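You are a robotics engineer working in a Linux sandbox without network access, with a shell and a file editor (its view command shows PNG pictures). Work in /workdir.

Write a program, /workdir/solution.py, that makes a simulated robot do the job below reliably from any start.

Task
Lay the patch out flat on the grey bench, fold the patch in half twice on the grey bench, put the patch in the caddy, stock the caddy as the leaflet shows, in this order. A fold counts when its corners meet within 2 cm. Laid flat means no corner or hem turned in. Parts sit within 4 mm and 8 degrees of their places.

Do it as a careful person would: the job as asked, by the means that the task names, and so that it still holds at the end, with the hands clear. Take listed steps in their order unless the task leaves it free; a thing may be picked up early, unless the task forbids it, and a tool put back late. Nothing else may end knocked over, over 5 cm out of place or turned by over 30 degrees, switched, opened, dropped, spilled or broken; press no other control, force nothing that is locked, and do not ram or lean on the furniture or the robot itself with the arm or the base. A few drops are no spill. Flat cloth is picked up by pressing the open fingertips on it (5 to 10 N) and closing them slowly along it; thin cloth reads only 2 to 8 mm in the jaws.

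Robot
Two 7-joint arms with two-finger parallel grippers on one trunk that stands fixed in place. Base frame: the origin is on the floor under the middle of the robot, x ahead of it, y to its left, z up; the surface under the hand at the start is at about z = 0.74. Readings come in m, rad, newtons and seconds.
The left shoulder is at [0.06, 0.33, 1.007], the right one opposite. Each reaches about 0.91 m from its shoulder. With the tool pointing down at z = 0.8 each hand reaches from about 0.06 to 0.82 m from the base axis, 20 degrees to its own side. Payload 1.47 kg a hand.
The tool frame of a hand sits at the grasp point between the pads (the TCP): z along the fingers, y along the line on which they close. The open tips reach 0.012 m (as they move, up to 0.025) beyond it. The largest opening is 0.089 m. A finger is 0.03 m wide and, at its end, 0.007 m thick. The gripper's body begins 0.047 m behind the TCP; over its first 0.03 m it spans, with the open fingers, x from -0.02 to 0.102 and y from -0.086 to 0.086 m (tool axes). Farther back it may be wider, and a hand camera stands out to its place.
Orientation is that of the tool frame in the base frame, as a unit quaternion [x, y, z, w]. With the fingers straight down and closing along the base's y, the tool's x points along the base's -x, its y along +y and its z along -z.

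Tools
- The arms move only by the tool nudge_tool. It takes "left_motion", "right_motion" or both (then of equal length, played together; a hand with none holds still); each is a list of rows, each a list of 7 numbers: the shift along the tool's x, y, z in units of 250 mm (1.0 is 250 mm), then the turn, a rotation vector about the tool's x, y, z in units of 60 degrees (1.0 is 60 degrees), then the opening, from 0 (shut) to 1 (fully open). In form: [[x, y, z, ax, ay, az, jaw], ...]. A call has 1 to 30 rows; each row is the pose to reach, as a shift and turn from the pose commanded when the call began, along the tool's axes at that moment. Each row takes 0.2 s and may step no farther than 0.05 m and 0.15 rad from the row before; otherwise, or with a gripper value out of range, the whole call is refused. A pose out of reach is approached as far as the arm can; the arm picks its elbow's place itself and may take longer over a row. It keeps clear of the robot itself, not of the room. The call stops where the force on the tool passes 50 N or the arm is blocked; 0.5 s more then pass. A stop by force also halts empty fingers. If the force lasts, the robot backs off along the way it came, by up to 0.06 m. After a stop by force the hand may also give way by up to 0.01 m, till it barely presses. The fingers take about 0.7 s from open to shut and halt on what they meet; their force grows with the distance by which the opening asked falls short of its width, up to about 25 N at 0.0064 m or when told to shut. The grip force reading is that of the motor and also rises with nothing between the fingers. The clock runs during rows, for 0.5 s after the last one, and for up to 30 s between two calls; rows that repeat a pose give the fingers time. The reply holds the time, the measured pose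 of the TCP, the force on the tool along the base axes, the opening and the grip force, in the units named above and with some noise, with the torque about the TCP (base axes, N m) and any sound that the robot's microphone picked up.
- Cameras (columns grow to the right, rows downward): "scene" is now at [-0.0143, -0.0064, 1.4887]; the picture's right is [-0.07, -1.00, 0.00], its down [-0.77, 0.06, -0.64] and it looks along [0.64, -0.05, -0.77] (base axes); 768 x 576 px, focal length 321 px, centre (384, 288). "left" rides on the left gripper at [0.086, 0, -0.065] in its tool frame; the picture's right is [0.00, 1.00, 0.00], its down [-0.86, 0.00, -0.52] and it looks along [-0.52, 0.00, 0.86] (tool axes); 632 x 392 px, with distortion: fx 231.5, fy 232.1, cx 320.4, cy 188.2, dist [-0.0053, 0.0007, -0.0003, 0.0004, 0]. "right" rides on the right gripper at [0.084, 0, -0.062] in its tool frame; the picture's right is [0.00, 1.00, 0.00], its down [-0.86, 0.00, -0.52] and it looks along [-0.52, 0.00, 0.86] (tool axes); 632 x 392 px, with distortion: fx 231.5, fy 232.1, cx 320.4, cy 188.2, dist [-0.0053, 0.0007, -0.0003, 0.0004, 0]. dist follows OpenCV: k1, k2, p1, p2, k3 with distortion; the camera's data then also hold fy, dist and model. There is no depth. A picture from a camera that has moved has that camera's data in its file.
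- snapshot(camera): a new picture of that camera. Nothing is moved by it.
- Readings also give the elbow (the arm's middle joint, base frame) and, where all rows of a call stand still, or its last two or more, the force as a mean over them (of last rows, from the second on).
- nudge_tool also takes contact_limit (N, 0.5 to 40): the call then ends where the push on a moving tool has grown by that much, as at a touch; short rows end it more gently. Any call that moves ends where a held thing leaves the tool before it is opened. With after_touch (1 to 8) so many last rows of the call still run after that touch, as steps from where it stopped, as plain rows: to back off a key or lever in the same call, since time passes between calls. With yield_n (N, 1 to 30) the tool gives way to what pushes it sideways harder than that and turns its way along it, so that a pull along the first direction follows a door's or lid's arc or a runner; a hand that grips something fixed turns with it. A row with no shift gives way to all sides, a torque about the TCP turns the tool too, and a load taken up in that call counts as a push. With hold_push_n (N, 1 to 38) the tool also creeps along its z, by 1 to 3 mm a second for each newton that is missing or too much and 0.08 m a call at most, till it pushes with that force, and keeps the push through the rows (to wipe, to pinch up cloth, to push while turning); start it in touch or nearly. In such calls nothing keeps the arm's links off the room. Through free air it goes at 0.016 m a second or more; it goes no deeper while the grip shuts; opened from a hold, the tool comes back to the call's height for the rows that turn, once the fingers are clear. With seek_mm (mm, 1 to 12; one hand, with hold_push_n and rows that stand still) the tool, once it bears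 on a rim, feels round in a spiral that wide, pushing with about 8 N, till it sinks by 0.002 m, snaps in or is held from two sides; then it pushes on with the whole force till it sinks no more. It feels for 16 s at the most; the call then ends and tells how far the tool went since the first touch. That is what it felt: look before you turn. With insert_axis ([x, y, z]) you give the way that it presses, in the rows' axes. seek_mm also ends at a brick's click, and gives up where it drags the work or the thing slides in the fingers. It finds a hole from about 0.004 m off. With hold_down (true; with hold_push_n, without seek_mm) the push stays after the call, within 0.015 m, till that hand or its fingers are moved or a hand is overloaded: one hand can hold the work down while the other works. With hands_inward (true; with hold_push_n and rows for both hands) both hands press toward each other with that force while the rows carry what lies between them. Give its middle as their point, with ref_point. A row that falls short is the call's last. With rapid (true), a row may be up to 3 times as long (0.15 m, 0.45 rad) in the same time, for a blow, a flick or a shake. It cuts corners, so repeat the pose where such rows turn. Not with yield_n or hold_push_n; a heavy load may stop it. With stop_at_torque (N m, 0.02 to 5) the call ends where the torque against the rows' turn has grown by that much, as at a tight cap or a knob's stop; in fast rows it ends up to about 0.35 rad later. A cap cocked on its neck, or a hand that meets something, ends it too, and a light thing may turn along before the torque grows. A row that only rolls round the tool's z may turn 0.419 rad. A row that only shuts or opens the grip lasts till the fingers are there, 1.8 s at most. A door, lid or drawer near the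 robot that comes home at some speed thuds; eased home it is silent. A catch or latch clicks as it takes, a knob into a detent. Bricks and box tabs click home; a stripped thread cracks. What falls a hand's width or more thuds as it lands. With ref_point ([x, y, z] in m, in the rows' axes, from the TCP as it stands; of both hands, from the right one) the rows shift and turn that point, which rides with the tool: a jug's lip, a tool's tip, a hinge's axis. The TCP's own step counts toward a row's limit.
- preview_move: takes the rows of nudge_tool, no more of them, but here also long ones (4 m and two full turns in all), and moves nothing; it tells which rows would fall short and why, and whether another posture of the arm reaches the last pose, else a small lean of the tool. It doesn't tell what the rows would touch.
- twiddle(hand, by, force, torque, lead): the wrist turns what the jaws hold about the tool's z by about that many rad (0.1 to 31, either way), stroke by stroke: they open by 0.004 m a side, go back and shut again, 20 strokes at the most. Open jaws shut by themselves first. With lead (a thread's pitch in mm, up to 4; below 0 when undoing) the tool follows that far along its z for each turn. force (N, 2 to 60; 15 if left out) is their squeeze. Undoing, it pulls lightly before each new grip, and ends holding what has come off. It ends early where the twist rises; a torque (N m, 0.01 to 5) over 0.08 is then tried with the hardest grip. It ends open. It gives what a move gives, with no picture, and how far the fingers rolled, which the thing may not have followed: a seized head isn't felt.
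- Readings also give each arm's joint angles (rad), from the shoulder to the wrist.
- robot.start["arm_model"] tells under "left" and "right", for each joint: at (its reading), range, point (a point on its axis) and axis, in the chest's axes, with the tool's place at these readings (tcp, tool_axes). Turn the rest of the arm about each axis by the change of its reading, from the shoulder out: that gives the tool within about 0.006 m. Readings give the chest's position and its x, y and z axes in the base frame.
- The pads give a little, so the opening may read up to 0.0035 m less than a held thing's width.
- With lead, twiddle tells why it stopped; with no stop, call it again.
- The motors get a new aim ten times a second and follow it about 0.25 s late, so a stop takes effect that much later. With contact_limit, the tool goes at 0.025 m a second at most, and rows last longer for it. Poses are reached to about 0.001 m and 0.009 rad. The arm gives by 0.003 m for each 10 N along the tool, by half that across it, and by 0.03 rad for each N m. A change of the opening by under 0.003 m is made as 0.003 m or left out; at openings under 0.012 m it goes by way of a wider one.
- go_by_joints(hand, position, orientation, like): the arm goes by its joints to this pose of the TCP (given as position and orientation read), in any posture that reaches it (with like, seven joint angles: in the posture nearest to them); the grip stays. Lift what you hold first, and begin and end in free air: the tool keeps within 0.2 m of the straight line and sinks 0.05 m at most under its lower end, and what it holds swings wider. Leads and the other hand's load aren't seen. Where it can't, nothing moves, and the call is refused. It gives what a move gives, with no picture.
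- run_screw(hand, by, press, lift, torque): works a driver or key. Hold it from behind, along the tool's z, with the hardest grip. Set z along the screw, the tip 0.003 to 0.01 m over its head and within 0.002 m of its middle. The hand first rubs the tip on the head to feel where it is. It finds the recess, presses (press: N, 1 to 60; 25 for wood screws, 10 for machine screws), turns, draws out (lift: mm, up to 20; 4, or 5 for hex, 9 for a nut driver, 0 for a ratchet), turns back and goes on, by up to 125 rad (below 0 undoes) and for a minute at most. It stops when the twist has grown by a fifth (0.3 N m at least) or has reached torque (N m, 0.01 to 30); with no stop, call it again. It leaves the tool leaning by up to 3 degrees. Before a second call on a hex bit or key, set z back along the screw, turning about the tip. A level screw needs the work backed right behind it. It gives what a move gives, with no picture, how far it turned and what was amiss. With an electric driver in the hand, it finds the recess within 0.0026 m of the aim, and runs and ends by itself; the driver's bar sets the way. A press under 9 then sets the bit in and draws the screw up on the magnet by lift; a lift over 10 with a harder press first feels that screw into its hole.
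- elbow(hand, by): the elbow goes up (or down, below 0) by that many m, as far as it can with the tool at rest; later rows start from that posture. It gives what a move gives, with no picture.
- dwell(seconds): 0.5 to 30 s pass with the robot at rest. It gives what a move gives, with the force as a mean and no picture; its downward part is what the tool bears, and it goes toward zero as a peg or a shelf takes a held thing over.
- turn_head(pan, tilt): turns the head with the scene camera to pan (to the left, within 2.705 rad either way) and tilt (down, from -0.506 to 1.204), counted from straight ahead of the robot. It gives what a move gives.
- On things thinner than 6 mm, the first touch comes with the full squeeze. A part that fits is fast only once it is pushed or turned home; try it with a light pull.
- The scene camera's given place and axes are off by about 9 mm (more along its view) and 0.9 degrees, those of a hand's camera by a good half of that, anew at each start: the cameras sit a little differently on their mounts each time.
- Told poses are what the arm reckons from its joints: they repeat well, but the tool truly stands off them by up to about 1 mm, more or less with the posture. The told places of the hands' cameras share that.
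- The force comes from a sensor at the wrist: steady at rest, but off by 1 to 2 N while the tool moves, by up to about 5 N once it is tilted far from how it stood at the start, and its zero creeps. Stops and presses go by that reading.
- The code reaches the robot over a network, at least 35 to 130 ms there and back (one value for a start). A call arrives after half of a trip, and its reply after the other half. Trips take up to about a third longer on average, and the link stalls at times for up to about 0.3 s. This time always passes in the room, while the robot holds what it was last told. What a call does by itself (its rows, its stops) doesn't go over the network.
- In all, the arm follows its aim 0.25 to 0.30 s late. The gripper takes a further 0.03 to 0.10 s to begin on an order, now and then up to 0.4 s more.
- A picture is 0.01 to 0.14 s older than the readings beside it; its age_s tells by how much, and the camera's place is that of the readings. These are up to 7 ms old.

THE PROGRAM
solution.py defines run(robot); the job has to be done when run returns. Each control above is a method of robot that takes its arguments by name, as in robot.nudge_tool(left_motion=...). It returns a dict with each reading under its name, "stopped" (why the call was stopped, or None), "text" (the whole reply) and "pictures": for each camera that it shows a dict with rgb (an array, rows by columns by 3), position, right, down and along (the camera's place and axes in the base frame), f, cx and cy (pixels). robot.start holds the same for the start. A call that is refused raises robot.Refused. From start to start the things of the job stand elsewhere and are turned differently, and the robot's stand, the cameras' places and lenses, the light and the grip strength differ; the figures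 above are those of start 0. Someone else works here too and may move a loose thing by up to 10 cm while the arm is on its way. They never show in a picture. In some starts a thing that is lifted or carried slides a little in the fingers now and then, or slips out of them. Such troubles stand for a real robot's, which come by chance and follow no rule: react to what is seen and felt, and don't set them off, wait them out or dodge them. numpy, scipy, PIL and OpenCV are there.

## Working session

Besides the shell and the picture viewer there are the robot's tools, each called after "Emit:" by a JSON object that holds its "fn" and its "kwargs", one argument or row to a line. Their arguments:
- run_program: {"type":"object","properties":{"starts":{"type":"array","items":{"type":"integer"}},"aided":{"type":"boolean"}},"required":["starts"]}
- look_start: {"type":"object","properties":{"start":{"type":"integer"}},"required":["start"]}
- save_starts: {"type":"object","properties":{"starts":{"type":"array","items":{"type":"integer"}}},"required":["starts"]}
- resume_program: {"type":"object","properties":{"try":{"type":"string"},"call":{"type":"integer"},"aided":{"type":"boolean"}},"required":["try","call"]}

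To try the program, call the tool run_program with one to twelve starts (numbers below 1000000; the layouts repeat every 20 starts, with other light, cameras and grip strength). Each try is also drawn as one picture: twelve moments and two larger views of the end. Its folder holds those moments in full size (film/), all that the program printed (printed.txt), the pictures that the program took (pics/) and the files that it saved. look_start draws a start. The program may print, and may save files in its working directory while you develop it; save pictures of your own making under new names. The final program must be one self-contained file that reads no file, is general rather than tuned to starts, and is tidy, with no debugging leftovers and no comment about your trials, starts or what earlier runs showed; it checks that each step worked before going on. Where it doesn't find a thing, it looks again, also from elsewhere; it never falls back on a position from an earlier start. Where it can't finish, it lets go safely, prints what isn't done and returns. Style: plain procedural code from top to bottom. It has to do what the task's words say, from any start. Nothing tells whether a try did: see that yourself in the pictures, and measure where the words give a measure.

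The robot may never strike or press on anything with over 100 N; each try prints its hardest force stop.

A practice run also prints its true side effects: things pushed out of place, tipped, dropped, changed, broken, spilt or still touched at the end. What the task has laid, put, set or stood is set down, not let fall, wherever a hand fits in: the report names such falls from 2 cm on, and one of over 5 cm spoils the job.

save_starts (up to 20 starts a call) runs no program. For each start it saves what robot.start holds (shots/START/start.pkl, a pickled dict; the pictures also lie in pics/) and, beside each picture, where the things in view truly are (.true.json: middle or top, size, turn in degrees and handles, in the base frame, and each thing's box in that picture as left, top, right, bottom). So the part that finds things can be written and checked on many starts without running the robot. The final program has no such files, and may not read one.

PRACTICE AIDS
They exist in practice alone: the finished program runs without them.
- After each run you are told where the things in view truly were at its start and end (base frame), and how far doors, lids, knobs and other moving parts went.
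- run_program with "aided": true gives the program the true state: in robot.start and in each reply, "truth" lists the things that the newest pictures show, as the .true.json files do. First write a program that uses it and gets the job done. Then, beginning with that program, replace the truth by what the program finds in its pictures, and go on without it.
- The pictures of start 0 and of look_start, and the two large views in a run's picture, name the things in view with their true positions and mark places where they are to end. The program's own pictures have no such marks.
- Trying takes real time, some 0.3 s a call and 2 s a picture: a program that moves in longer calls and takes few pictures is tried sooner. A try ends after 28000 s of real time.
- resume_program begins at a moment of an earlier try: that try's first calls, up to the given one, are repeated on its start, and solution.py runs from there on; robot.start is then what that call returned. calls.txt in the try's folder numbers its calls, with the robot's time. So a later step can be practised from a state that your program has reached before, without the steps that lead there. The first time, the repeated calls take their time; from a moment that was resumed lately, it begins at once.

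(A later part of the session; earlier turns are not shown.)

```bash
cd /workdir; cat dev/mk.sh; cat dev/core.py
```

```text
#!/bin/bash
cd /workdir; cat dev/core.py dev/calib.py dev/cloth.py dev/hands.py dev/dbg.py dev/$1.py > solution.py; echo "$2" >> solution.py
import numpy as np
import cv2
from scipy import ndimage, optimize, sparse
from scipy.spatial.transform import Rotation

SHOULDER = {"left": np.array([0.06, 0.33]), "right": np.array([0.06, -0.33])}
JAW_MAX = 0.0887
SHOULDER_Z = 1.007
state = {"reading": None, "pose": {}, "bench_z": 0.74, "mount": {"left": np.zeros(6), "right": np.zeros(6), "scene": np.zeros(6)}}


def unit(degrees):
    return np.array([np.cos(np.radians(degrees)), np.sin(np.radians(degrees))])


def bearing(v):
    return np.degrees(np.arctan2(v[1], v[0]))


def wrap(degrees, period=360.0):
    return (degrees + period / 2) % period - period / 2


def pose(xy, z, heading, jaw, lean=(0.0, 0.0)):
    """A hand's pose: TCP, heading of the camera side, lean of the fingers (degrees), opening (m)."""
    return np.array([xy[0], xy[1], z, heading, lean[0], lean[1], jaw], float)


def rotation(p):
    tip = Rotation.from_rotvec([p[5], -p[4], 0.0], degrees=True)
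    return tip * Rotation.from_euler("xz", [180.0, p[3]], degrees=True)


def azimuth(hand, xy):
    return bearing(np.asarray(xy[:2]) - SHOULDER[hand])


def measured(hand):
    """The pose that the hand reads, with the opening that it was last told."""
    reading, told = state["reading"], state["pose"][hand]
    turn = Rotation.from_quat(reading[hand + "_orientation"])
    z = turn.apply([0, 0, 1.0])
    lean = np.degrees(np.arccos(np.clip(-z[2], -1, 1))) * z[:2] / max(np.hypot(z[0], z[1]), 1e-9)
    x = (Rotation.from_rotvec([-lean[1], lean[0], 0.0], degrees=True) * turn).apply([1.0, 0, 0])
    return np.array([*reading[hand + "_position"], told[3] + wrap(bearing(x) - told[3]), *lean, told[6]])


def changed(p, **new):
    q = p.copy()
    places = {"xy": slice(0, 2), "z": 2, "heading": 3, "lean": slice(4, 6), "jaw": 6}
    for name, value in new.items():
        q[places[name]] = value
    return q


def rows_for(hand, poses):
    here = measured(hand)
    back = rotation(here).inv()
    return [[*(back.apply(p[:3] - here[:3]) / 0.25), *((back * rotation(p)).as_rotvec(degrees=True) / 60),
             float(np.clip(p[6] / JAW_MAX, 0, 1))] for p in poses]


def move(robot, paths, step=0.045, turn=0.135, **options):
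    """Takes one hand or both through their lists of poses. True if they got there."""
    paths = {hand: [measured(hand)] + list(path) for hand, path in paths.items()}
    fine = {hand: [] for hand in paths}
    for k in range(1, len(next(iter(paths.values())))):
        count = 1
        for path in paths.values():
            d = path[k] - path[k - 1]
            angle = np.radians(np.hypot(d[4], d[5]) + abs(d[3]))
            count = max(count, int(np.ceil(max(np.linalg.norm(d[:3]) / step, angle / turn))))
        for hand, path in paths.items():
            fine[hand] += [path[k - 1] + (path[k] - path[k - 1]) * (i + 1) / count for i in range(count)]
    total = len(next(iter(fine.values())))
    for first in range(0, total, 30):
        rows = {hand + "_motion": rows_for(hand, poses[first:first + 30]) for hand, poses in fine.items()}
        state["reading"] = robot.nudge_tool(**rows, **options)
        for hand, poses in fine.items():
            state["pose"][hand] = poses[first:first + 30][-1]
        trace(paths)
        if state["reading"]["stopped"] or "out of reach" in state["reading"]["text"]:
            return False
    return True


def tips_beyond_tcp(jaw):
    return 0.012 + 0.013 * (1 - (jaw / JAW_MAX) ** 2)


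def settle_posture(robot, hand, p):
    """Goes by the joints to a pose, with the elbow up and the wrist's turn in mid range."""
    sign = -1 if hand == "left" else 1
    az = azimuth(hand, p)
    like = [sign * np.radians(az), -0.1, 0.0, 1.95, 0.0, 1.3, -sign * np.radians(p[3] - az)]
    state["reading"] = robot.go_by_joints(hand=hand, position=[float(v) for v in p[:3]],
                                          orientation=[float(v) for v in rotation(p).as_quat()],
                                          like=[float(v) for v in like])
    state["pose"][hand] = changed(p, jaw=state["pose"][hand][6])
    trace([hand])


def project(cam, points):
    d = np.asarray(points, float) - cam["position"]
    depth = np.maximum(d @ cam["along"], 1e-3)
    x, y = d @ cam["right"] / depth, d @ cam["down"] / depth
    if "dist" in cam:
        k1, k2, p1, p2, _ = cam["dist"]
        r2 = np.minimum(x * x + y * y, 4.0)
        gain = 1 + k1 * r2 + k2 * r2 * r2
        x, y = (x * gain + 2 * p1 * x * y + p2 * (r2 + 2 * x * x), y * gain + 2 * p2 * x * y + p1 * (r2 + 2 * y * y))
    return np.stack([cam["cx"] + cam["f"] * x, cam["cy"] + cam.get("fy", cam["f"]) * y], -1)


def plan_view(cam, origin, shape, pitch, z, image=None):
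    """The picture as seen on the level plane z: rows run along the base's x, columns along its y."""
    x, y = np.meshgrid(origin[0] + pitch * np.arange(shape[0]), origin[1] + pitch * np.arange(shape[1]), indexing="ij")
    uv = project(cam, np.stack([x, y, np.full(x.shape, z)], -1)).astype(np.float32)
    return cv2.remap(cam["rgb"] if image is None else image, uv[..., 0], uv[..., 1], cv2.INTER_LINEAR)


def snapshot(robot, camera):
    reply = robot.snapshot(camera=camera)
    state["truth"] = reply.get("truth")
    return remounted(reply["pictures"][camera], state["mount"][camera])


def wrist_span(hand, p):
    """How far the wrist stands from the shoulder at this pose."""
    z = rotation(p).apply([0, 0, 1.0])
    v = p[:3] - 0.247 * z - [*SHOULDER[hand], SHOULDER_Z]
    return np.hypot(v @ z, np.linalg.norm(np.cross(v, z)) - 0.076)


def tips_at(hand, xy, height, heading, jaw, lean=(0.0, 0.0), level=False):
    """The pose with the fingertips over xy, so high above the bench. The hand leans out as far as its reach asks;
    with level, only in the way that keeps both tips equally high."""
    out = unit(azimuth(hand, xy))
    if level:
        out = unit(heading) * np.sign(unit(heading) @ out)
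    for extra in range(0, 62, 2):
        p = pose(xy, state["bench_z"] + height, heading, jaw, np.asarray(lean) + extra * out)
        x, y, z = rotation(p).as_matrix().T
        p[:3] -= tips_beyond_tcp(jaw) * z
        p[2] += 0.015 * abs(x[2]) + (jaw / 2 + 0.007) * abs(y[2])
        if wrist_span(hand, p) < 0.632:
            break
    return p


def look(robot, hand, p):
    """Takes the hand to a pose, lets it come to rest and takes a picture."""
    move(robot, {hand: [p, p, p]})
    return snapshot(robot, hand)
```

```bash
cd /workdir; cat dev/hands.py
```

```text
def width(hand):
    return state["reading"][hand + "_gripper_width"]


def holds(hand):
    return width(hand) > 0.0008


def tips_of(hand):
    p = measured(hand)
    return p[:3] + tips_beyond_tcp(p[6]) * rotation(p).apply([0, 0, 1.0])


def span_now():
    return np.linalg.norm((tips_of("left") - tips_of("right"))[:2])


def middle_now():
    return (tips_of("left") + tips_of("right"))[:2] / 2


def line_now():
    return bearing(tips_of("left") - tips_of("right"))


def slide_fingers(robot, hand, start, end, shift=(0.0, 0.0), force=7):
    """Moves the fingers slowly from one opening to another while they press on the cloth."""
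    p, count = measured(hand), max(2, int(abs(end - start) / 0.006))
    rows = [changed(p, jaw=jaw, xy=p[:2] + np.multiply(shift, k / count), heading=p[3] + 0.3 * (k % 2))
            for k, jaw in enumerate(np.linspace(start, end, count + 1))][1:]
    move(robot, {hand: rows + rows[-1:] * 3}, hold_push_n=force)


def hover(robot, grasps):
    """Brings the open fingers to just above the cloth. A grasp: place, heading, opening, shift while shutting."""
    for heights, step in (((0.17, 0.08), 0.045), ((0.028, 0.008), 0.025)):
        if not move(robot, {hand: [tips_at(hand, xy, height, heading, jaw, level=height < 0.1) for height in heights]
                            for hand, (xy, heading, jaw, _) in grasps.items()}, step=step):
            return False
    return True


def gather(robot, hand, jaw, shift=(0.0, 0.0), force=7):
    """Presses the open fingertips on the cloth and closes them along it."""
    move(robot, {hand: [measured(hand)] * 3}, hold_push_n=force - 1)
    slide_fingers(robot, hand, jaw, 0.0, shift, force)


def lift_off(robot, hands):
    move(robot, {hand: [changed(measured(hand), z=measured(hand)[2] + 0.03)] for hand in hands})
    return all(holds(hand) for hand in hands)


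def pinch(robot, grasps, force=7):
    if not hover(robot, grasps):
        return False
    for hand, (_, _, jaw, shift) in grasps.items():
        gather(robot, hand, jaw, shift, force)
    return lift_off(robot, grasps)


def let_go(robot, hands, jaw=0.045):
    move(robot, {hand: [changed(measured(hand), jaw=jaw)] for hand in hands})
    move(robot, {hand: [tips_at(hand, tips_of(hand)[:2], max(0.17, tips_of(hand)[2] - state["bench_z"]), measured(hand)[3], jaw)]
                 for hand in hands})


def park_right(robot):
    move(robot, {"right": [pose([state["front"] + 0.08, state["limit"] - 0.27], 1.04, 45, 0.06)]})


def carry(robot, stations, lean=(0.0, 0.0), step=0.045, **options):
    """Takes both hands along, as they stand to each other. A station: the middle between them, the height,
    the bearing from the right hand to the left and the span."""
    line, paths = line_now(), {}
    for hand, side in (("left", 0.5), ("right", -0.5)):
        heading = measured(hand)[3] - line
        paths[hand] = [tips_at(hand, np.add(xy, side * span * unit(turn)), height, heading + turn, 0, lean)
                       for xy, height, turn, span in stations]
    return move(robot, paths, step=step, **options) and holds("left") and holds("right")


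def stretch(robot, height, most):
    """Draws the hands apart till the cloth between them is taut, and gives the span that leaves it just slack."""
    carry(robot, [(middle_now(), height, line_now(), span_now() + most)], step=0.01, contact_limit=2)
    log('STRETCH', span_now())  #D
    return span_now() - 0.006


def hang_and_trail(robot, outline, turn, jaw):
    """Lifts the patch by an outstanding point and trails it down on the bench."""
    middle, state["held_x"] = middle_of(outline), 0.0
    tip = outline[np.argmax(np.linalg.norm(outline - middle, axis=1) + 0.3 * (outline - middle) @ unit(turn))]
    inward = unit(bearing(outline[np.abs(np.linalg.norm(outline - tip, axis=1) - 0.05) < 0.004].mean(0) - tip))
    xy = tip + (jaw / 2 + 0.012) * inward
    heading = azimuth("left", xy) + wrap(bearing(inward) + 90 - azimuth("left", xy), 180)
    held = pinch(robot, {"left": (xy, heading, jaw, inward * jaw / 2)})
    if held:
        way = unit(np.degrees(np.arcsin(np.clip((state["left_edge"] - state["limit"] - 0.11) / 0.43, 0.7, 0.985))))
        start = np.array([state["front"] + 0.15 - 0.13 * way[0], state["limit"] + 0.07])
        over = np.maximum(middle, start)
        held = (move(robot, {"left": [tips_at("left", over, 0.25, heading, 0), tips_at("left", over, 0.47, heading, 0),
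                                      tips_at("left", start, 0.47, heading, 0)]}) and
                move(robot, {"left": [tips_at("left", start + way * ahead, height, heading, 0) for ahead, height
                                      in ((-0.01, 0.43), (0.04, 0.36), (0.25, 0.16), (0.43, 0.01))]}, step=0.035))
    let_go(robot, ["left"])
    return held


def vertices_of(outline):
    hull = cv2.convexHull(outline.astype(np.float32))
    points = cv2.approxPolyDP(hull, 0.009, True)[:, 0].astype(float)
    return points if cv2.contourArea(points.astype(np.float32), True) > 0 else points[::-1]


def corner_angle(outline, vertex, reach=0.06):
    """The angle that the outline makes at a vertex, between points so far from it."""
    k = np.argmin(np.linalg.norm(outline - vertex, axis=1))
    arms = []
    for ring in (np.roll(outline, -k, 0), np.roll(outline, -k - 1, 0)[::-1]):
        far = np.linalg.norm(ring - vertex, axis=1)
        arms.append(ring[np.argmax(far > reach)] - ring[np.argmax(far > 0.2 * reach)])
    return abs(wrap(bearing(arms[0]) - bearing(arms[1])))


def grasp_near(outline, vertex, along, inward, jaw):
    """Where to pinch along an edge, as near to its end as both fingers find cloth under them."""
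    depths = np.arange(-0.012, 0.06, 0.002)
    for gap in np.arange(0.009, 0.06, 0.003):
        under = [depths[[inside(outline, vertex + a * along + d * inward) > 0 for d in depths]]
                 for a in (gap - 0.002, gap + jaw + 0.002)]
        if min(len(run) for run in under) >= 6:
            depth = max(run[0] for run in under) + 0.011
            if min(run[-1] for run in under) >= depth - 0.004:
                return vertex + (gap + jaw / 2) * along + depth * inward
    return None


def clear_of_parts(xy):
    return min(np.linalg.norm(xy - place) for place in state["obstacles"]) > 0.07


def best_edge(outline, jaw):
    """The edge of the outline that is most like a whole hem, among those that the two hands can take."""
    points, best = vertices_of(outline), None
    for k, skip in np.ndindex(len(points), 3):
        a, b = points[k], points[(k + skip + 1) % len(points)]
        length, along = np.linalg.norm(b - a), unit(bearing(b - a))
        inward = np.array([-along[1], along[0]])
        depths = (outline - a) @ inward
        if not 0.26 < length < 0.48 or depths.min() < -0.035:
            continue
        ends = [(grasp_near(outline, end, way, inward, jaw), way, corner_angle(outline, end)) for end, way in ((a, along), (b, -along))]
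        if any(xy is None for xy, _, _ in ends) or np.linalg.norm(ends[0][0] - ends[1][0]) < 0.19:
            continue
        tenth = np.floor(10 * (outline - a) @ along / length)
        wavy = np.std([0, 0] + [depths[tenth == n].min() for n in range(10)])
        unlike = min(abs(length - SIDE) / 0.015, 3 + abs(length - SIDE) / 0.04) + sum(abs(angle - 90) / 20 for _, _, angle in ends) + wavy / 0.002
        right, left = ends if along[1] > 0 else ends[::-1]
        line = bearing(left[1] * -1)
        lean = np.hypot(*tips_at("right", right[0], 0.08, line - 90, jaw, level=True)[4:6])
        if not 15 < line < 165 or lean > 36 or not clear_of_parts(right[0]):
            continue
        just_held = max(abs(a[0] - state["held_x"]), abs(b[0] - state["held_x"])) < 0.1
        cost = unlike + lean / 15 + abs(line - 90) / 90 + 8 * just_held
        log('  edge', np.round(right[0], 3), np.round(left[0], 3), 'len %.3f' % length, round(right[2]), round(left[2]), 'wavy %.4f' % wavy, 'lean', lean.round(), 'cost %.1f' % cost, 'unlike %.1f' % unlike)  #D
        if best is None or cost < best["cost"]:
            best = dict(cost=cost, inward=inward, hem=depths.max() > 0.21, right_angle=right[2],
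                        grasps={hand: (xy, line - 90, jaw, way * jaw / 2) for hand, (xy, way, _) in (("right", right), ("left", left))})
    return best


def lay_by_edge(robot, edge):
    """Lifts the patch by the two ends of an edge, and draws it down on the bench with the same face up."""
    held = pinch(robot, edge["grasps"])
    if held:
        way = -1 if edge["hem"] and edge["inward"][0] > 0 else 1
        x = state["front"] + (0.02 if way > 0 else 0.39)
        y = state["limit"] + 0.04 + (0 if edge["hem"] else 0.07)
        span = span_now()
        held = carry(robot, [(middle_now() + 0.08 * edge["inward"] + [0, 0.02], 0.2, line_now(), span),
                             ([x, y + span / 2 + 0.02], 0.38, 90, span)])
    if held:
        span, state["held_x"] = stretch(robot, 0.38, 0.11), x + 0.36 * way
        held = carry(robot, [([x + way * ahead, y + span / 2], height, 90, span) for ahead, height
                             in ((0, 0.36), (0.04, 0.31), (0.19, 0.155), (0.34, 0.035), (0.36, 0.007))], step=0.035)
    let_go(robot, ["left", "right"])
    park_right(robot)
    return held


def lies_flat(outline):
    corners, box = corners_of(outline), box_of(outline)
    log('FLAT?', 'area %.4f' % area_of(outline), np.round(sides_of(corners), 3), np.round(np.linalg.norm(corners - box, axis=1), 3), 'fill %.3f' % (area_of(outline) / area_of(corners)), truth()['lies_open'], np.round(sides_of(np.array(truth()['own_corners'])), 3))  #D
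    return (area_of(outline) > 0.955 * SIDE ** 2 and sides_of(corners).min() > 0.94 * SIDE
            and abs(area_of(outline) / area_of(corners) - 1) < 0.035)


def work_middle():
    return np.array([state["front"] + 0.2, state["limit"] + 0.18])


def lay_flat(robot, outline):
    """Shakes out and lays down the patch, each time by the best hem in sight, till it lies flat."""
    best, stale, jaw = 0.0, 2, 0.036
    for attempt in range(12):
        if outline is None or lies_flat(outline):
            return outline
        area = area_of(outline)
        edge = best_edge(outline, jaw) if stale < 2 or area > 0.7 * SIDE ** 2 else None
        log('ACTION', attempt, 'edge' if edge else 'hang', edge and edge['hem'], jaw)  #D
        held = lay_by_edge(robot, edge) if edge else hang_and_trail(robot, outline, 90 + 130 * attempt, jaw + 0.012)
        jaw = 0.036 if held else min(jaw + 0.01, 0.066)
        outline = see_patch(robot, work_middle())
        if outline is not None and held:
            stale = 0 if not edge or area_of(outline) > 1.08 * best else stale + 1
            best = area_of(outline) if not edge else max(best, area_of(outline))
    return outline if outline is not None and lies_flat(outline) else None


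def lay_double(robot, crease, line, way, length, lean=0):
    """Lifts what the two hands hold till it hangs double, and lays it down with its crease there."""
    span, start = span_now(), crease - way * (length + 0.04)
    held = carry(robot, [(middle_now(), length + 0.04, line_now(), span), (start, length + 0.04, line, span)])
    if held:
        span = stretch(robot, length + 0.04, 0.04)
        gaps(robot, 'hang')  #D
        held = carry(robot, [(start + way * ahead, height, line, span) for ahead, height in
                             ((-0.005, length + 0.01), (0.05, length - 0.03), (0.1, 0.5 * length), (length + 0.02, 0.035), (length + 0.04, 0.011))],
                     lean=-way * lean, step=0.03)
    move(robot, {hand: [changed(measured(hand), jaw=0.03)] for hand in ("left", "right")})
    move(robot, {hand: [changed(measured(hand), z=measured(hand)[2] + 0.04, xy=measured(hand)[:2] + way * 0.015)] for hand in ("left", "right")})
    let_go(robot, ["left", "right"], 0.03)
    park_right(robot)
    return held


def strip_place():
    """The bearing and the crease's middle for the once folded patch: near enough for the right hand to fold it again."""
    for line in range(40, 20, -2):
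        corner = np.array([state["front"] + 0.02 + 0.165 * np.sin(np.radians(line)), state["limit"] + 0.015])
        hem = corner + 0.165 * unit(line)
        if np.linalg.norm(hem + 0.014 * unit(line + 90) - SHOULDER["right"]) < 0.7:
            break
    return line, hem + 0.16 * unit(line + 90)


def first_fold(robot, outline, offset=0.005):
    """Takes the flat patch at both ends of its middle line and lays it down double."""
    corners = corners_of(outline)
    middles = (corners + np.roll(corners, 1, 0)) / 2
    k = np.argmin(middles[:, 1])
    right, left = middles[k], middles[k - 2]
    line = bearing(left - right)
    along, back = unit(line), offset * unit(line - 90)
    if not pinch(robot, {"right": (right + 0.013 * along + back, line, 0.038, (0, 0)),
                         "left": (left - 0.013 * along + back, line, 0.038, (0, 0))}):
        let_go(robot, ["left", "right"])
        park_right(robot)
        return see_patch(robot, work_middle())
    turn, crease = strip_place()
    lay_double(robot, crease, turn, unit(turn + 90), 0.155)
    return see_patch(robot, crease - 0.08 * unit(turn + 90))
```

```bash
cd /workdir; cat dev/cloth.py dev/calib.py dev/dbg.py dev/exp16.py; cat dev/seq.py dev/km.py
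```

```text
SIDE = 0.32
PITCH = 0.001


def greenness(rgb):
    """Colour of each pixel against the bench's grey: log of green over red and of green over blue."""
    logs = np.log(cv2.GaussianBlur(rgb, (0, 0), 0.7).astype(np.float32) + 4)
    a, b = logs[..., 1] - logs[..., 0], logs[..., 1] - logs[..., 2]
    grey = (np.abs(a) < 0.3) & (np.abs(b) < 0.3) & (rgb[..., 1] > 65)
    return a - np.median(a[grey]), b - np.median(b[grey])


def cloth_pixels(rgb):
    a, b = greenness(rgb)
    green = ndimage.binary_opening((a > 0.03) & (a + b > 0.26) & (b > 0.1) & (rgb[..., 1] > 18), iterations=1)
    labels, count = ndimage.label(green)
    if not count:
        return green
    blob = labels == 1 + np.argmax(np.bincount(labels.ravel())[1:])
    return ndimage.binary_fill_holes(blob | ndimage.binary_closing(blob, iterations=3))


def hidden_pixels(cam):
    """The rim of a hand camera's picture and the part that the open fingers cover."""
    hidden = np.ones(cam["rgb"].shape[:2], np.uint8)
    clear = [(3, 3), (628, 3), (628, 330), (520, 330), (440, 222), (385, 222), (385, 335), (255, 335), (255, 222),
             (200, 222), (120, 330), (3, 330)]
    return cv2.fillPoly(hidden, [np.array(clear)], 0).astype(bool)


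def outline_of(cam, z):
    """The patch's outline on the level z, anticlockwise, and whether the picture shows all of it."""
    pixels = cloth_pixels(cam["rgb"])
    if pixels.sum() < 400:
        return None, False
    origin = cam["position"][:2] - 0.55
    plan = plan_view(cam, origin, (1100, 1100), PITCH, z, cv2.GaussianBlur(pixels.astype(np.float32), (0, 0), 0.7)) > 0.5
    contours = cv2.findContours(plan.astype(np.uint8), cv2.RETR_EXTERNAL, cv2.CHAIN_APPROX_NONE)[0]
    if not contours:
        return None, False
    outline = origin + PITCH * max(contours, key=cv2.contourArea)[:, 0, ::-1]
    if cv2.contourArea(outline.astype(np.float32), True) < 0:
        outline = outline[::-1]
    return outline, not (pixels & hidden_pixels(cam)).any()


def area_of(outline):
    return cv2.contourArea(outline.astype(np.float32))


def middle_of(outline):
    m = cv2.moments((outline * 1000).astype(np.float32))
    return np.array([m["m10"], m["m01"]]) / m["m00"] / 1000


def inside(outline, xy):
    """How far a point lies inside the outline (below 0: outside)."""
    return cv2.pointPolygonTest(outline.astype(np.float32), (float(xy[0]), float(xy[1])), True)


def box_of(outline):
    """Corners (anticlockwise) of the smallest rectangle round the outline."""
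    box = cv2.boxPoints(cv2.minAreaRect((outline * 1000).astype(np.float32))).astype(float) / 1000
    return box if cv2.contourArea(box.astype(np.float32), True) > 0 else box[::-1]


def sides_of(polygon):
    return np.linalg.norm(np.roll(polygon, -1, 0) - polygon, axis=1)


def corners_of(outline):
    """The four points of the outline that reach farthest into the corners of its box."""
    box = box_of(outline)
    ways = [unit(bearing(box[k] - box[k - 1])) + unit(bearing(box[k] - box[(k + 1) % 4])) for k in range(4)]
    return np.array([outline[outline @ way > (outline @ way).max() - 0.001].mean(0) for way in ways])


def see_patch(robot, near, height=0.5):
    """Looks down on the patch with the left hand, again from elsewhere till all of it is in view."""
    near = np.array(near, float)
    for attempt in range(4):
        cam = look(robot, "left", pose(near - [0.21 * height, 0], state["bench_z"] + height - 0.093, 0, JAW_MAX, (22, 0)))
        outline, whole = outline_of(cam, state["bench_z"] + 0.003)
        if whole:
            keep('see', cam)  #D
            return outline
        if outline is not None:
            near = (outline.min(0) + outline.max(0)) / 2 - [0.02, 0]
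        height = min(height + 0.05, 0.58)
    return outline


def rays(cam, uv):
    """Unit rays through pixels, in the camera's own axes (right, down, along)."""
    matrix = np.array([[cam["f"], 0, cam["cx"]], [0, cam.get("fy", cam["f"]), cam["cy"]], [0, 0, 1.0]])
    xy = cv2.undistortPoints(np.asarray(uv, float).reshape(-1, 1, 2), matrix, np.asarray(cam.get("dist", np.zeros(5)), float))
    v = np.column_stack([xy.reshape(-1, 2), np.ones(len(xy))])
    return v / np.linalg.norm(v, axis=1, keepdims=True)


def axes(cam):
    return np.array([cam["right"], cam["down"], cam["along"]])


def remounted(cam, error):
    """The camera's data with the error of its mount (shift and turn, in its own axes) taken out."""
    right, down, along = Rotation.from_rotvec(error[3:]).as_matrix().T @ axes(cam)
    return dict(cam, position=cam["position"] + error[:3] @ axes(cam), right=right, down=down, along=along)


def meeting_points(places, directions, track, count):
    """For each track, the point nearest to all of its rays."""
    across = np.eye(3) - directions[:, :, None] * directions[:, None, :]
    lhs, rhs = np.tile(1e-9 * np.eye(3), (count, 1, 1)), np.zeros((count, 3))
    np.add.at(lhs, track, across)
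    np.add.at(rhs, track, np.einsum("nij,nj->ni", across, places))
    return np.linalg.solve(lhs, rhs[..., None])[..., 0]


def mount_error(cams):
    """Finds how a hand camera sits off its told mount: the rays to a feature from all views must meet."""
    sift, view, ray, looks = cv2.SIFT_create(1500, contrastThreshold=0.012, enable_precise_upscale=True), [], [], []
    for k, cam in enumerate(cams):
        points, look = sift.detectAndCompute(cv2.cvtColor(cam["rgb"], cv2.COLOR_RGB2GRAY), None)
        small = [n for n, p in enumerate(points) if p.size < 10]
        view += [k] * len(small)
        ray.append(rays(cam, [points[n].pt for n in small]))
        looks.append(np.sqrt(look[small] / look[small].sum(1, keepdims=True)))
    view, ray, first = np.array(view), np.vstack(ray), np.cumsum([0] + [len(look) for look in looks])
    pairs = np.array([(first[i] + a.queryIdx, first[j] + a.trainIdx) for i in range(len(cams)) for j in range(i)
                      for a, b in cv2.BFMatcher().knnMatch(looks[i], looks[j], k=2) if a.distance < 0.82 * b.distance])

    def misses(error, seen, track):
        views = [remounted(cam, error) for cam in cams]
        places = np.array([v["position"] for v in views])[view[seen]]
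        directions = np.einsum("nk,nkl->nl", ray[seen], np.array([axes(v) for v in views])[view[seen]])
        reach = meeting_points(places, directions, track, track.max() + 1)[track] - places
        depth = np.maximum(np.sum(reach * directions, 1), 1e-3)
        return cams[0]["f"] * (reach / depth[:, None] - directions), depth

    def worst(error, seen, track):
        miss, depth = misses(error, seen, track)
        size = np.where((depth > 0.12) & (depth < 2.5), np.linalg.norm(miss, axis=1), np.inf)
        return ndimage.maximum(size, track, track)

    error, prior = np.zeros(6), np.array([0.005] * 3 + [0.008] * 3)
    for gate, scale in ((8.0, 1.0), (2.0, 0.4), (0.9, 0.2), (0.7, 0.2)):
        good = pairs[worst(error, pairs.ravel(), np.arange(pairs.size) // 2)[::2] < gate]
        graph = sparse.coo_matrix((np.ones(len(good)), good.T), (len(view), len(view)))
        seen = np.unique(good)
        track = np.unique(sparse.csgraph.connected_components(graph, directed=False)[1][seen], return_inverse=True)[1]
        fits = worst(error, seen, track) < 2 * gate
        seen, track = seen[fits], np.unique(track[fits], return_inverse=True)[1]
        fit = optimize.least_squares(lambda e: np.r_[misses(e, seen, track)[0].ravel(), 0.1 * e / prior], error,
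                                     x_scale=prior, loss="cauchy", f_scale=scale, max_nfev=30)
        error = fit.x
    log('mount', np.round(1000*error,1), len(seen), np.round(250*np.sqrt(np.diag(np.linalg.inv(fit.jac.T@fit.jac))),2))
    return error

import time, pickle, os
_T0=time.time()
def log(*a):
    with open('log.txt','a') as f: print(*a,file=f)
def trace(hands):
    r=state['reading']
    extra=[l for l in r['text'].split('\n') if not l.startswith(('left_','right_','chest','head','clock')) and 'joints allow' not in l]
    log('%6.1f (%5.0f)'%(r['clock'],time.time()-_T0), r['stopped'] or '', *[f"{h[0]} {np.round(measured(h)[:3],4).tolist()} {np.round(measured(h)[3:6]).tolist()} F{r[h+'_force']} w{r[h+'_gripper_width']} g{r[h+'_grip_force']} q{np.round(r[h+'_joint angles'],1).tolist()}" for h in hands], *extra)
def truth(name='patch'):
    for t in state.get('truth') or []:
        if t['name']==name: return t
_N=[0]
def keep(label,cam):
    t=truth()
    _N[0]+=1
    log('PIC',_N[0],label,t and (t['own_corners'],t['lies_open'],t['top_z']))
    pickle.dump({'cam':cam,'truth':state.get('truth'),'label':label},open('k%03d_%s.pkl'%(_N[0],label),'wb'))
def begin(robot):
    state['reading']=robot.start
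    state['truth']=robot.start.get('truth')
    for h in ('left','right'):
        r=robot.start
        sign = -1 if h == "left" else 1
        q=r[h+'_joint angles']
        state['pose'][h]=pose(r[h+'_position'],0,azimuth(h,r[h+'_position'])-sign*np.degrees(q[6]), 0.0 if r[h+'_grip_force']>10 else r[h+'_gripper_width'])
        state['pose'][h]=measured(h)
def own_corners(robot):
    snapshot(robot,'scene'); t=truth()
    if t is None:
        for c in ('left','right'):
            snapshot(robot,c); t=t or truth()
    return np.array(t['own_corners']) if t else np.zeros((4,3))
def gaps(robot,label):
    c=own_corners(robot); t=truth() or {}
    d=np.linalg.norm(c[:,None]-c[None],axis=2)
    log('GAPS',label,np.round(1000*(c-c[0]))[1:].astype(int).tolist(),'max %.0f pairs %.0f'%(1000*d.max(),1000*min(max(d[0,1],d[2,3]),max(d[0,3],d[1,2]))),t.get('lies_open'),t.get('top_z')); return c
def true_survey():
    b=truth('grey bench')['top']; state['front']=b[0]-0.355; state['left_edge']=b[1]+0.62; state['held_x']=0
    parts=[t for t in state['truth'] if 'tilt' in t and t['name'] not in ('leaflet','caddy')]
    state['obstacles']=[np.array(t['centre'][:2]) for t in parts]
    lf=truth('leaflet')
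    state['limit']=max([t['centre'][1]+(0.07 if t['size'][2]>0.06 else 0.055) for t in parts]+[0.0,lf['centre'][1]+0.25 if lf else b[1]+0.12])
    log('SURVEY',state['front'],state['limit'])

def calibrate_left(robot):
    cams=[]
    for xy,z,heading,lean in [((0.32,0.28),1.10,-20,30),((0.50,0.30),1.04,-80,30),((0.45,0.10),1.05,-150,15),((0.32,-0.05),1.0,-30,35),((0.40,0.0),1.07,60,10),((0.45,0.12),0.98,0,40)]:
        cams.append(look(robot,'left',pose(xy,z,heading,JAW_MAX,lean*unit(heading))))
    state['mount']['left']=mount_error(cams)

def trials(robot,rng,n):
    for k in range(n):
        c=own_corners(robot)[:,:2]
        pairs=[(0,1),(3,2)] if np.linalg.norm(c[0]-c[1])<np.linalg.norm(c[0]-c[3]) else [(0,3),(1,2)]
        if c[pairs[0][0],0]>c[pairs[1][0],0]: pairs=pairs[::-1]
        a,b=c[list(pairs[0])].mean(0),c[list(pairs[1])].mean(0); u=unit(bearing(b-a)); line=bearing(u)+90; v=unit(line)
        jaw=rng.choice([0.045,0.055,0.07]); deep=rng.choice([0.006,0.012,0.02]); force=rng.choice([7,12,17]); off=rng.uniform(-0.006,0.006)
        xy=(a+b)/2+v*deep+u*off
        hover(robot,{'right':(xy,line-180,jaw,0)}) if k==0 else move(robot,{'right':[tips_at('right',xy,h,line-180,jaw,level=True) for h in (0.03,0.008)]})
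        gather(robot,'right',jaw,(0,0),int(force)); w=width('right')
        d=own_corners(robot)[:,:2]; order=[*pairs[0],*pairs[1]]
        g=((d-c)@u)[order]*[1,1,-1,-1]
        log('RES',k,jaw,deep,force,'off %.4f'%off,'w',w,'g',state['reading']['right_grip_force'],'len',np.round([np.linalg.norm(c[i]-c[j]) for i,j in zip(*pairs)],3).tolist(),'gather',np.round(1000*g).astype(int).tolist(),'rel',np.round(1000*(c[order]-(a+b)/2)@np.array([u,v]).T).astype(int).tolist())
        slide_fingers(robot,'right',0.0,jaw+0.004,(0,0),int(force))
        move(robot,{'right':[changed(measured('right'),z=0.80)]})
    let_go(robot,['right'],0.07)

def run(robot):
    begin(robot); true_survey()
    c=truth()['centre'][:2]
    rng=np.random.default_rng(int(1e5*abs(robot.start['left_position'][0]+robot.start['right_position'][1]))+int(1000*c[0]))
    settle_posture(robot,'right',pose([0.33,-0.42],1.05,20,JAW_MAX))
    settle_posture(robot,'left',pose([0.35,0.25],1.08,0,JAW_MAX))
    calibrate_left(robot)
    outline=lay_flat(robot,see_patch(robot,c))
    print('flat',outline is not None, truth()['lies_open'], state['reading']['clock'])
    if outline is None: return
    log('STAGE flat',state['reading']['clock'])
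    o=first_fold(robot,outline); gaps(robot,'fold1'); log('STRIP',np.round(sides_of(box_of(o)),3),area_of(o),np.round(sides_of(corners_of(o)),3))
    log('STAGE strip',state['reading']['clock'])
    move(robot,{'left':[pose([0.3,0.55],1.05,0,0.06)]})
    trials(robot,rng,6)
import glob,subprocess,sys
# seq.py run n scale starts...
run,n,sc=sys.argv[1],int(sys.argv[2]),sys.argv[3]; first=0
if sys.argv[4].startswith('+'): first=int(sys.argv[4]); del sys.argv[4]
fs=[]
for s in sys.argv[4:]:
    a=sorted(glob.glob(f'/workdir/runs/{run}_start{s}/k*see.pkl'))[first:]
    fs+=(a+[a[-1]]*n)[:n]
subprocess.run(['python3','/workdir/dev/km.py','/tmp/m.png',str(n),sc,'crop=180,10,460,270']+fs)
import sys,glob,pickle,re,numpy as np,cv2,os
sys.path.insert(0,'/workdir/dev')
from core import project
# usage: km.py out cols scale [crop=l,t,r,b] files...
out,cols,sc=sys.argv[1],int(sys.argv[2]),float(sys.argv[3]); fs=sys.argv[4:]
crop=(0,0,632,392)
if fs[0].startswith('crop='): crop=tuple(map(int,fs[0][5:].split(',')));fs=fs[1:]
w,h=int((crop[2]-crop[0])*sc),int((crop[3]-crop[1])*sc)
W=np.zeros((((len(fs)+cols-1)//cols)*h,cols*w,3),np.uint8)
for i,f in enumerate(fs):
    d=pickle.load(open(f,'rb'));cam=d['cam'];im=cam['rgb'].copy()
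    off=np.array([68,40]) if im.shape[0]==576 else np.array([0,0])
    im=im[off[1]:off[1]+392,off[0]:off[0]+632][crop[1]:crop[3],crop[0]:crop[2]]
    im=cv2.resize(im,(w,h),interpolation=cv2.INTER_CUBIC if sc>1 else cv2.INTER_AREA)
    txt=re.search(r'start(\d+)',f).group(1)+' '+os.path.basename(f)[1:-4]
    for t in d['truth'] or []:
        if t['name']=='patch':
            txt+=' %.2f'%t['lies_open']
            for k,uv in enumerate((project(cam,t['own_corners'])-off-crop[:2])*sc):
                if np.abs(uv).max()<5000:
                    cv2.circle(im,tuple(int(v) for v in uv),2,(255,0,0),-1);cv2.putText(im,str(k),(int(uv[0])+3,int(uv[1])-3),0,0.4,(255,255,0),1)
    cv2.putText(im,txt,(3,12),0,0.45,(0,0,0),3);cv2.putText(im,txt,(3,12),0,0.45,(255,255,0),1)
    W[(i//cols)*h:(i//cols+1)*h,(i%cols)*w:(i%cols+1)*w]=im
cv2.imwrite(out,W[...,::-1])
```

```bash
cd /workdir; ls runs | tail -14; python3 dev/seq.py 025 7 0.8 1 4 7 19 3 0
```

```text
023_start7
024_start7
025_start0
025_start1
025_start10
025_start13
025_start14
025_start18
025_start19
025_start3
025_start4
025_start6
025_start7
025_start9
```

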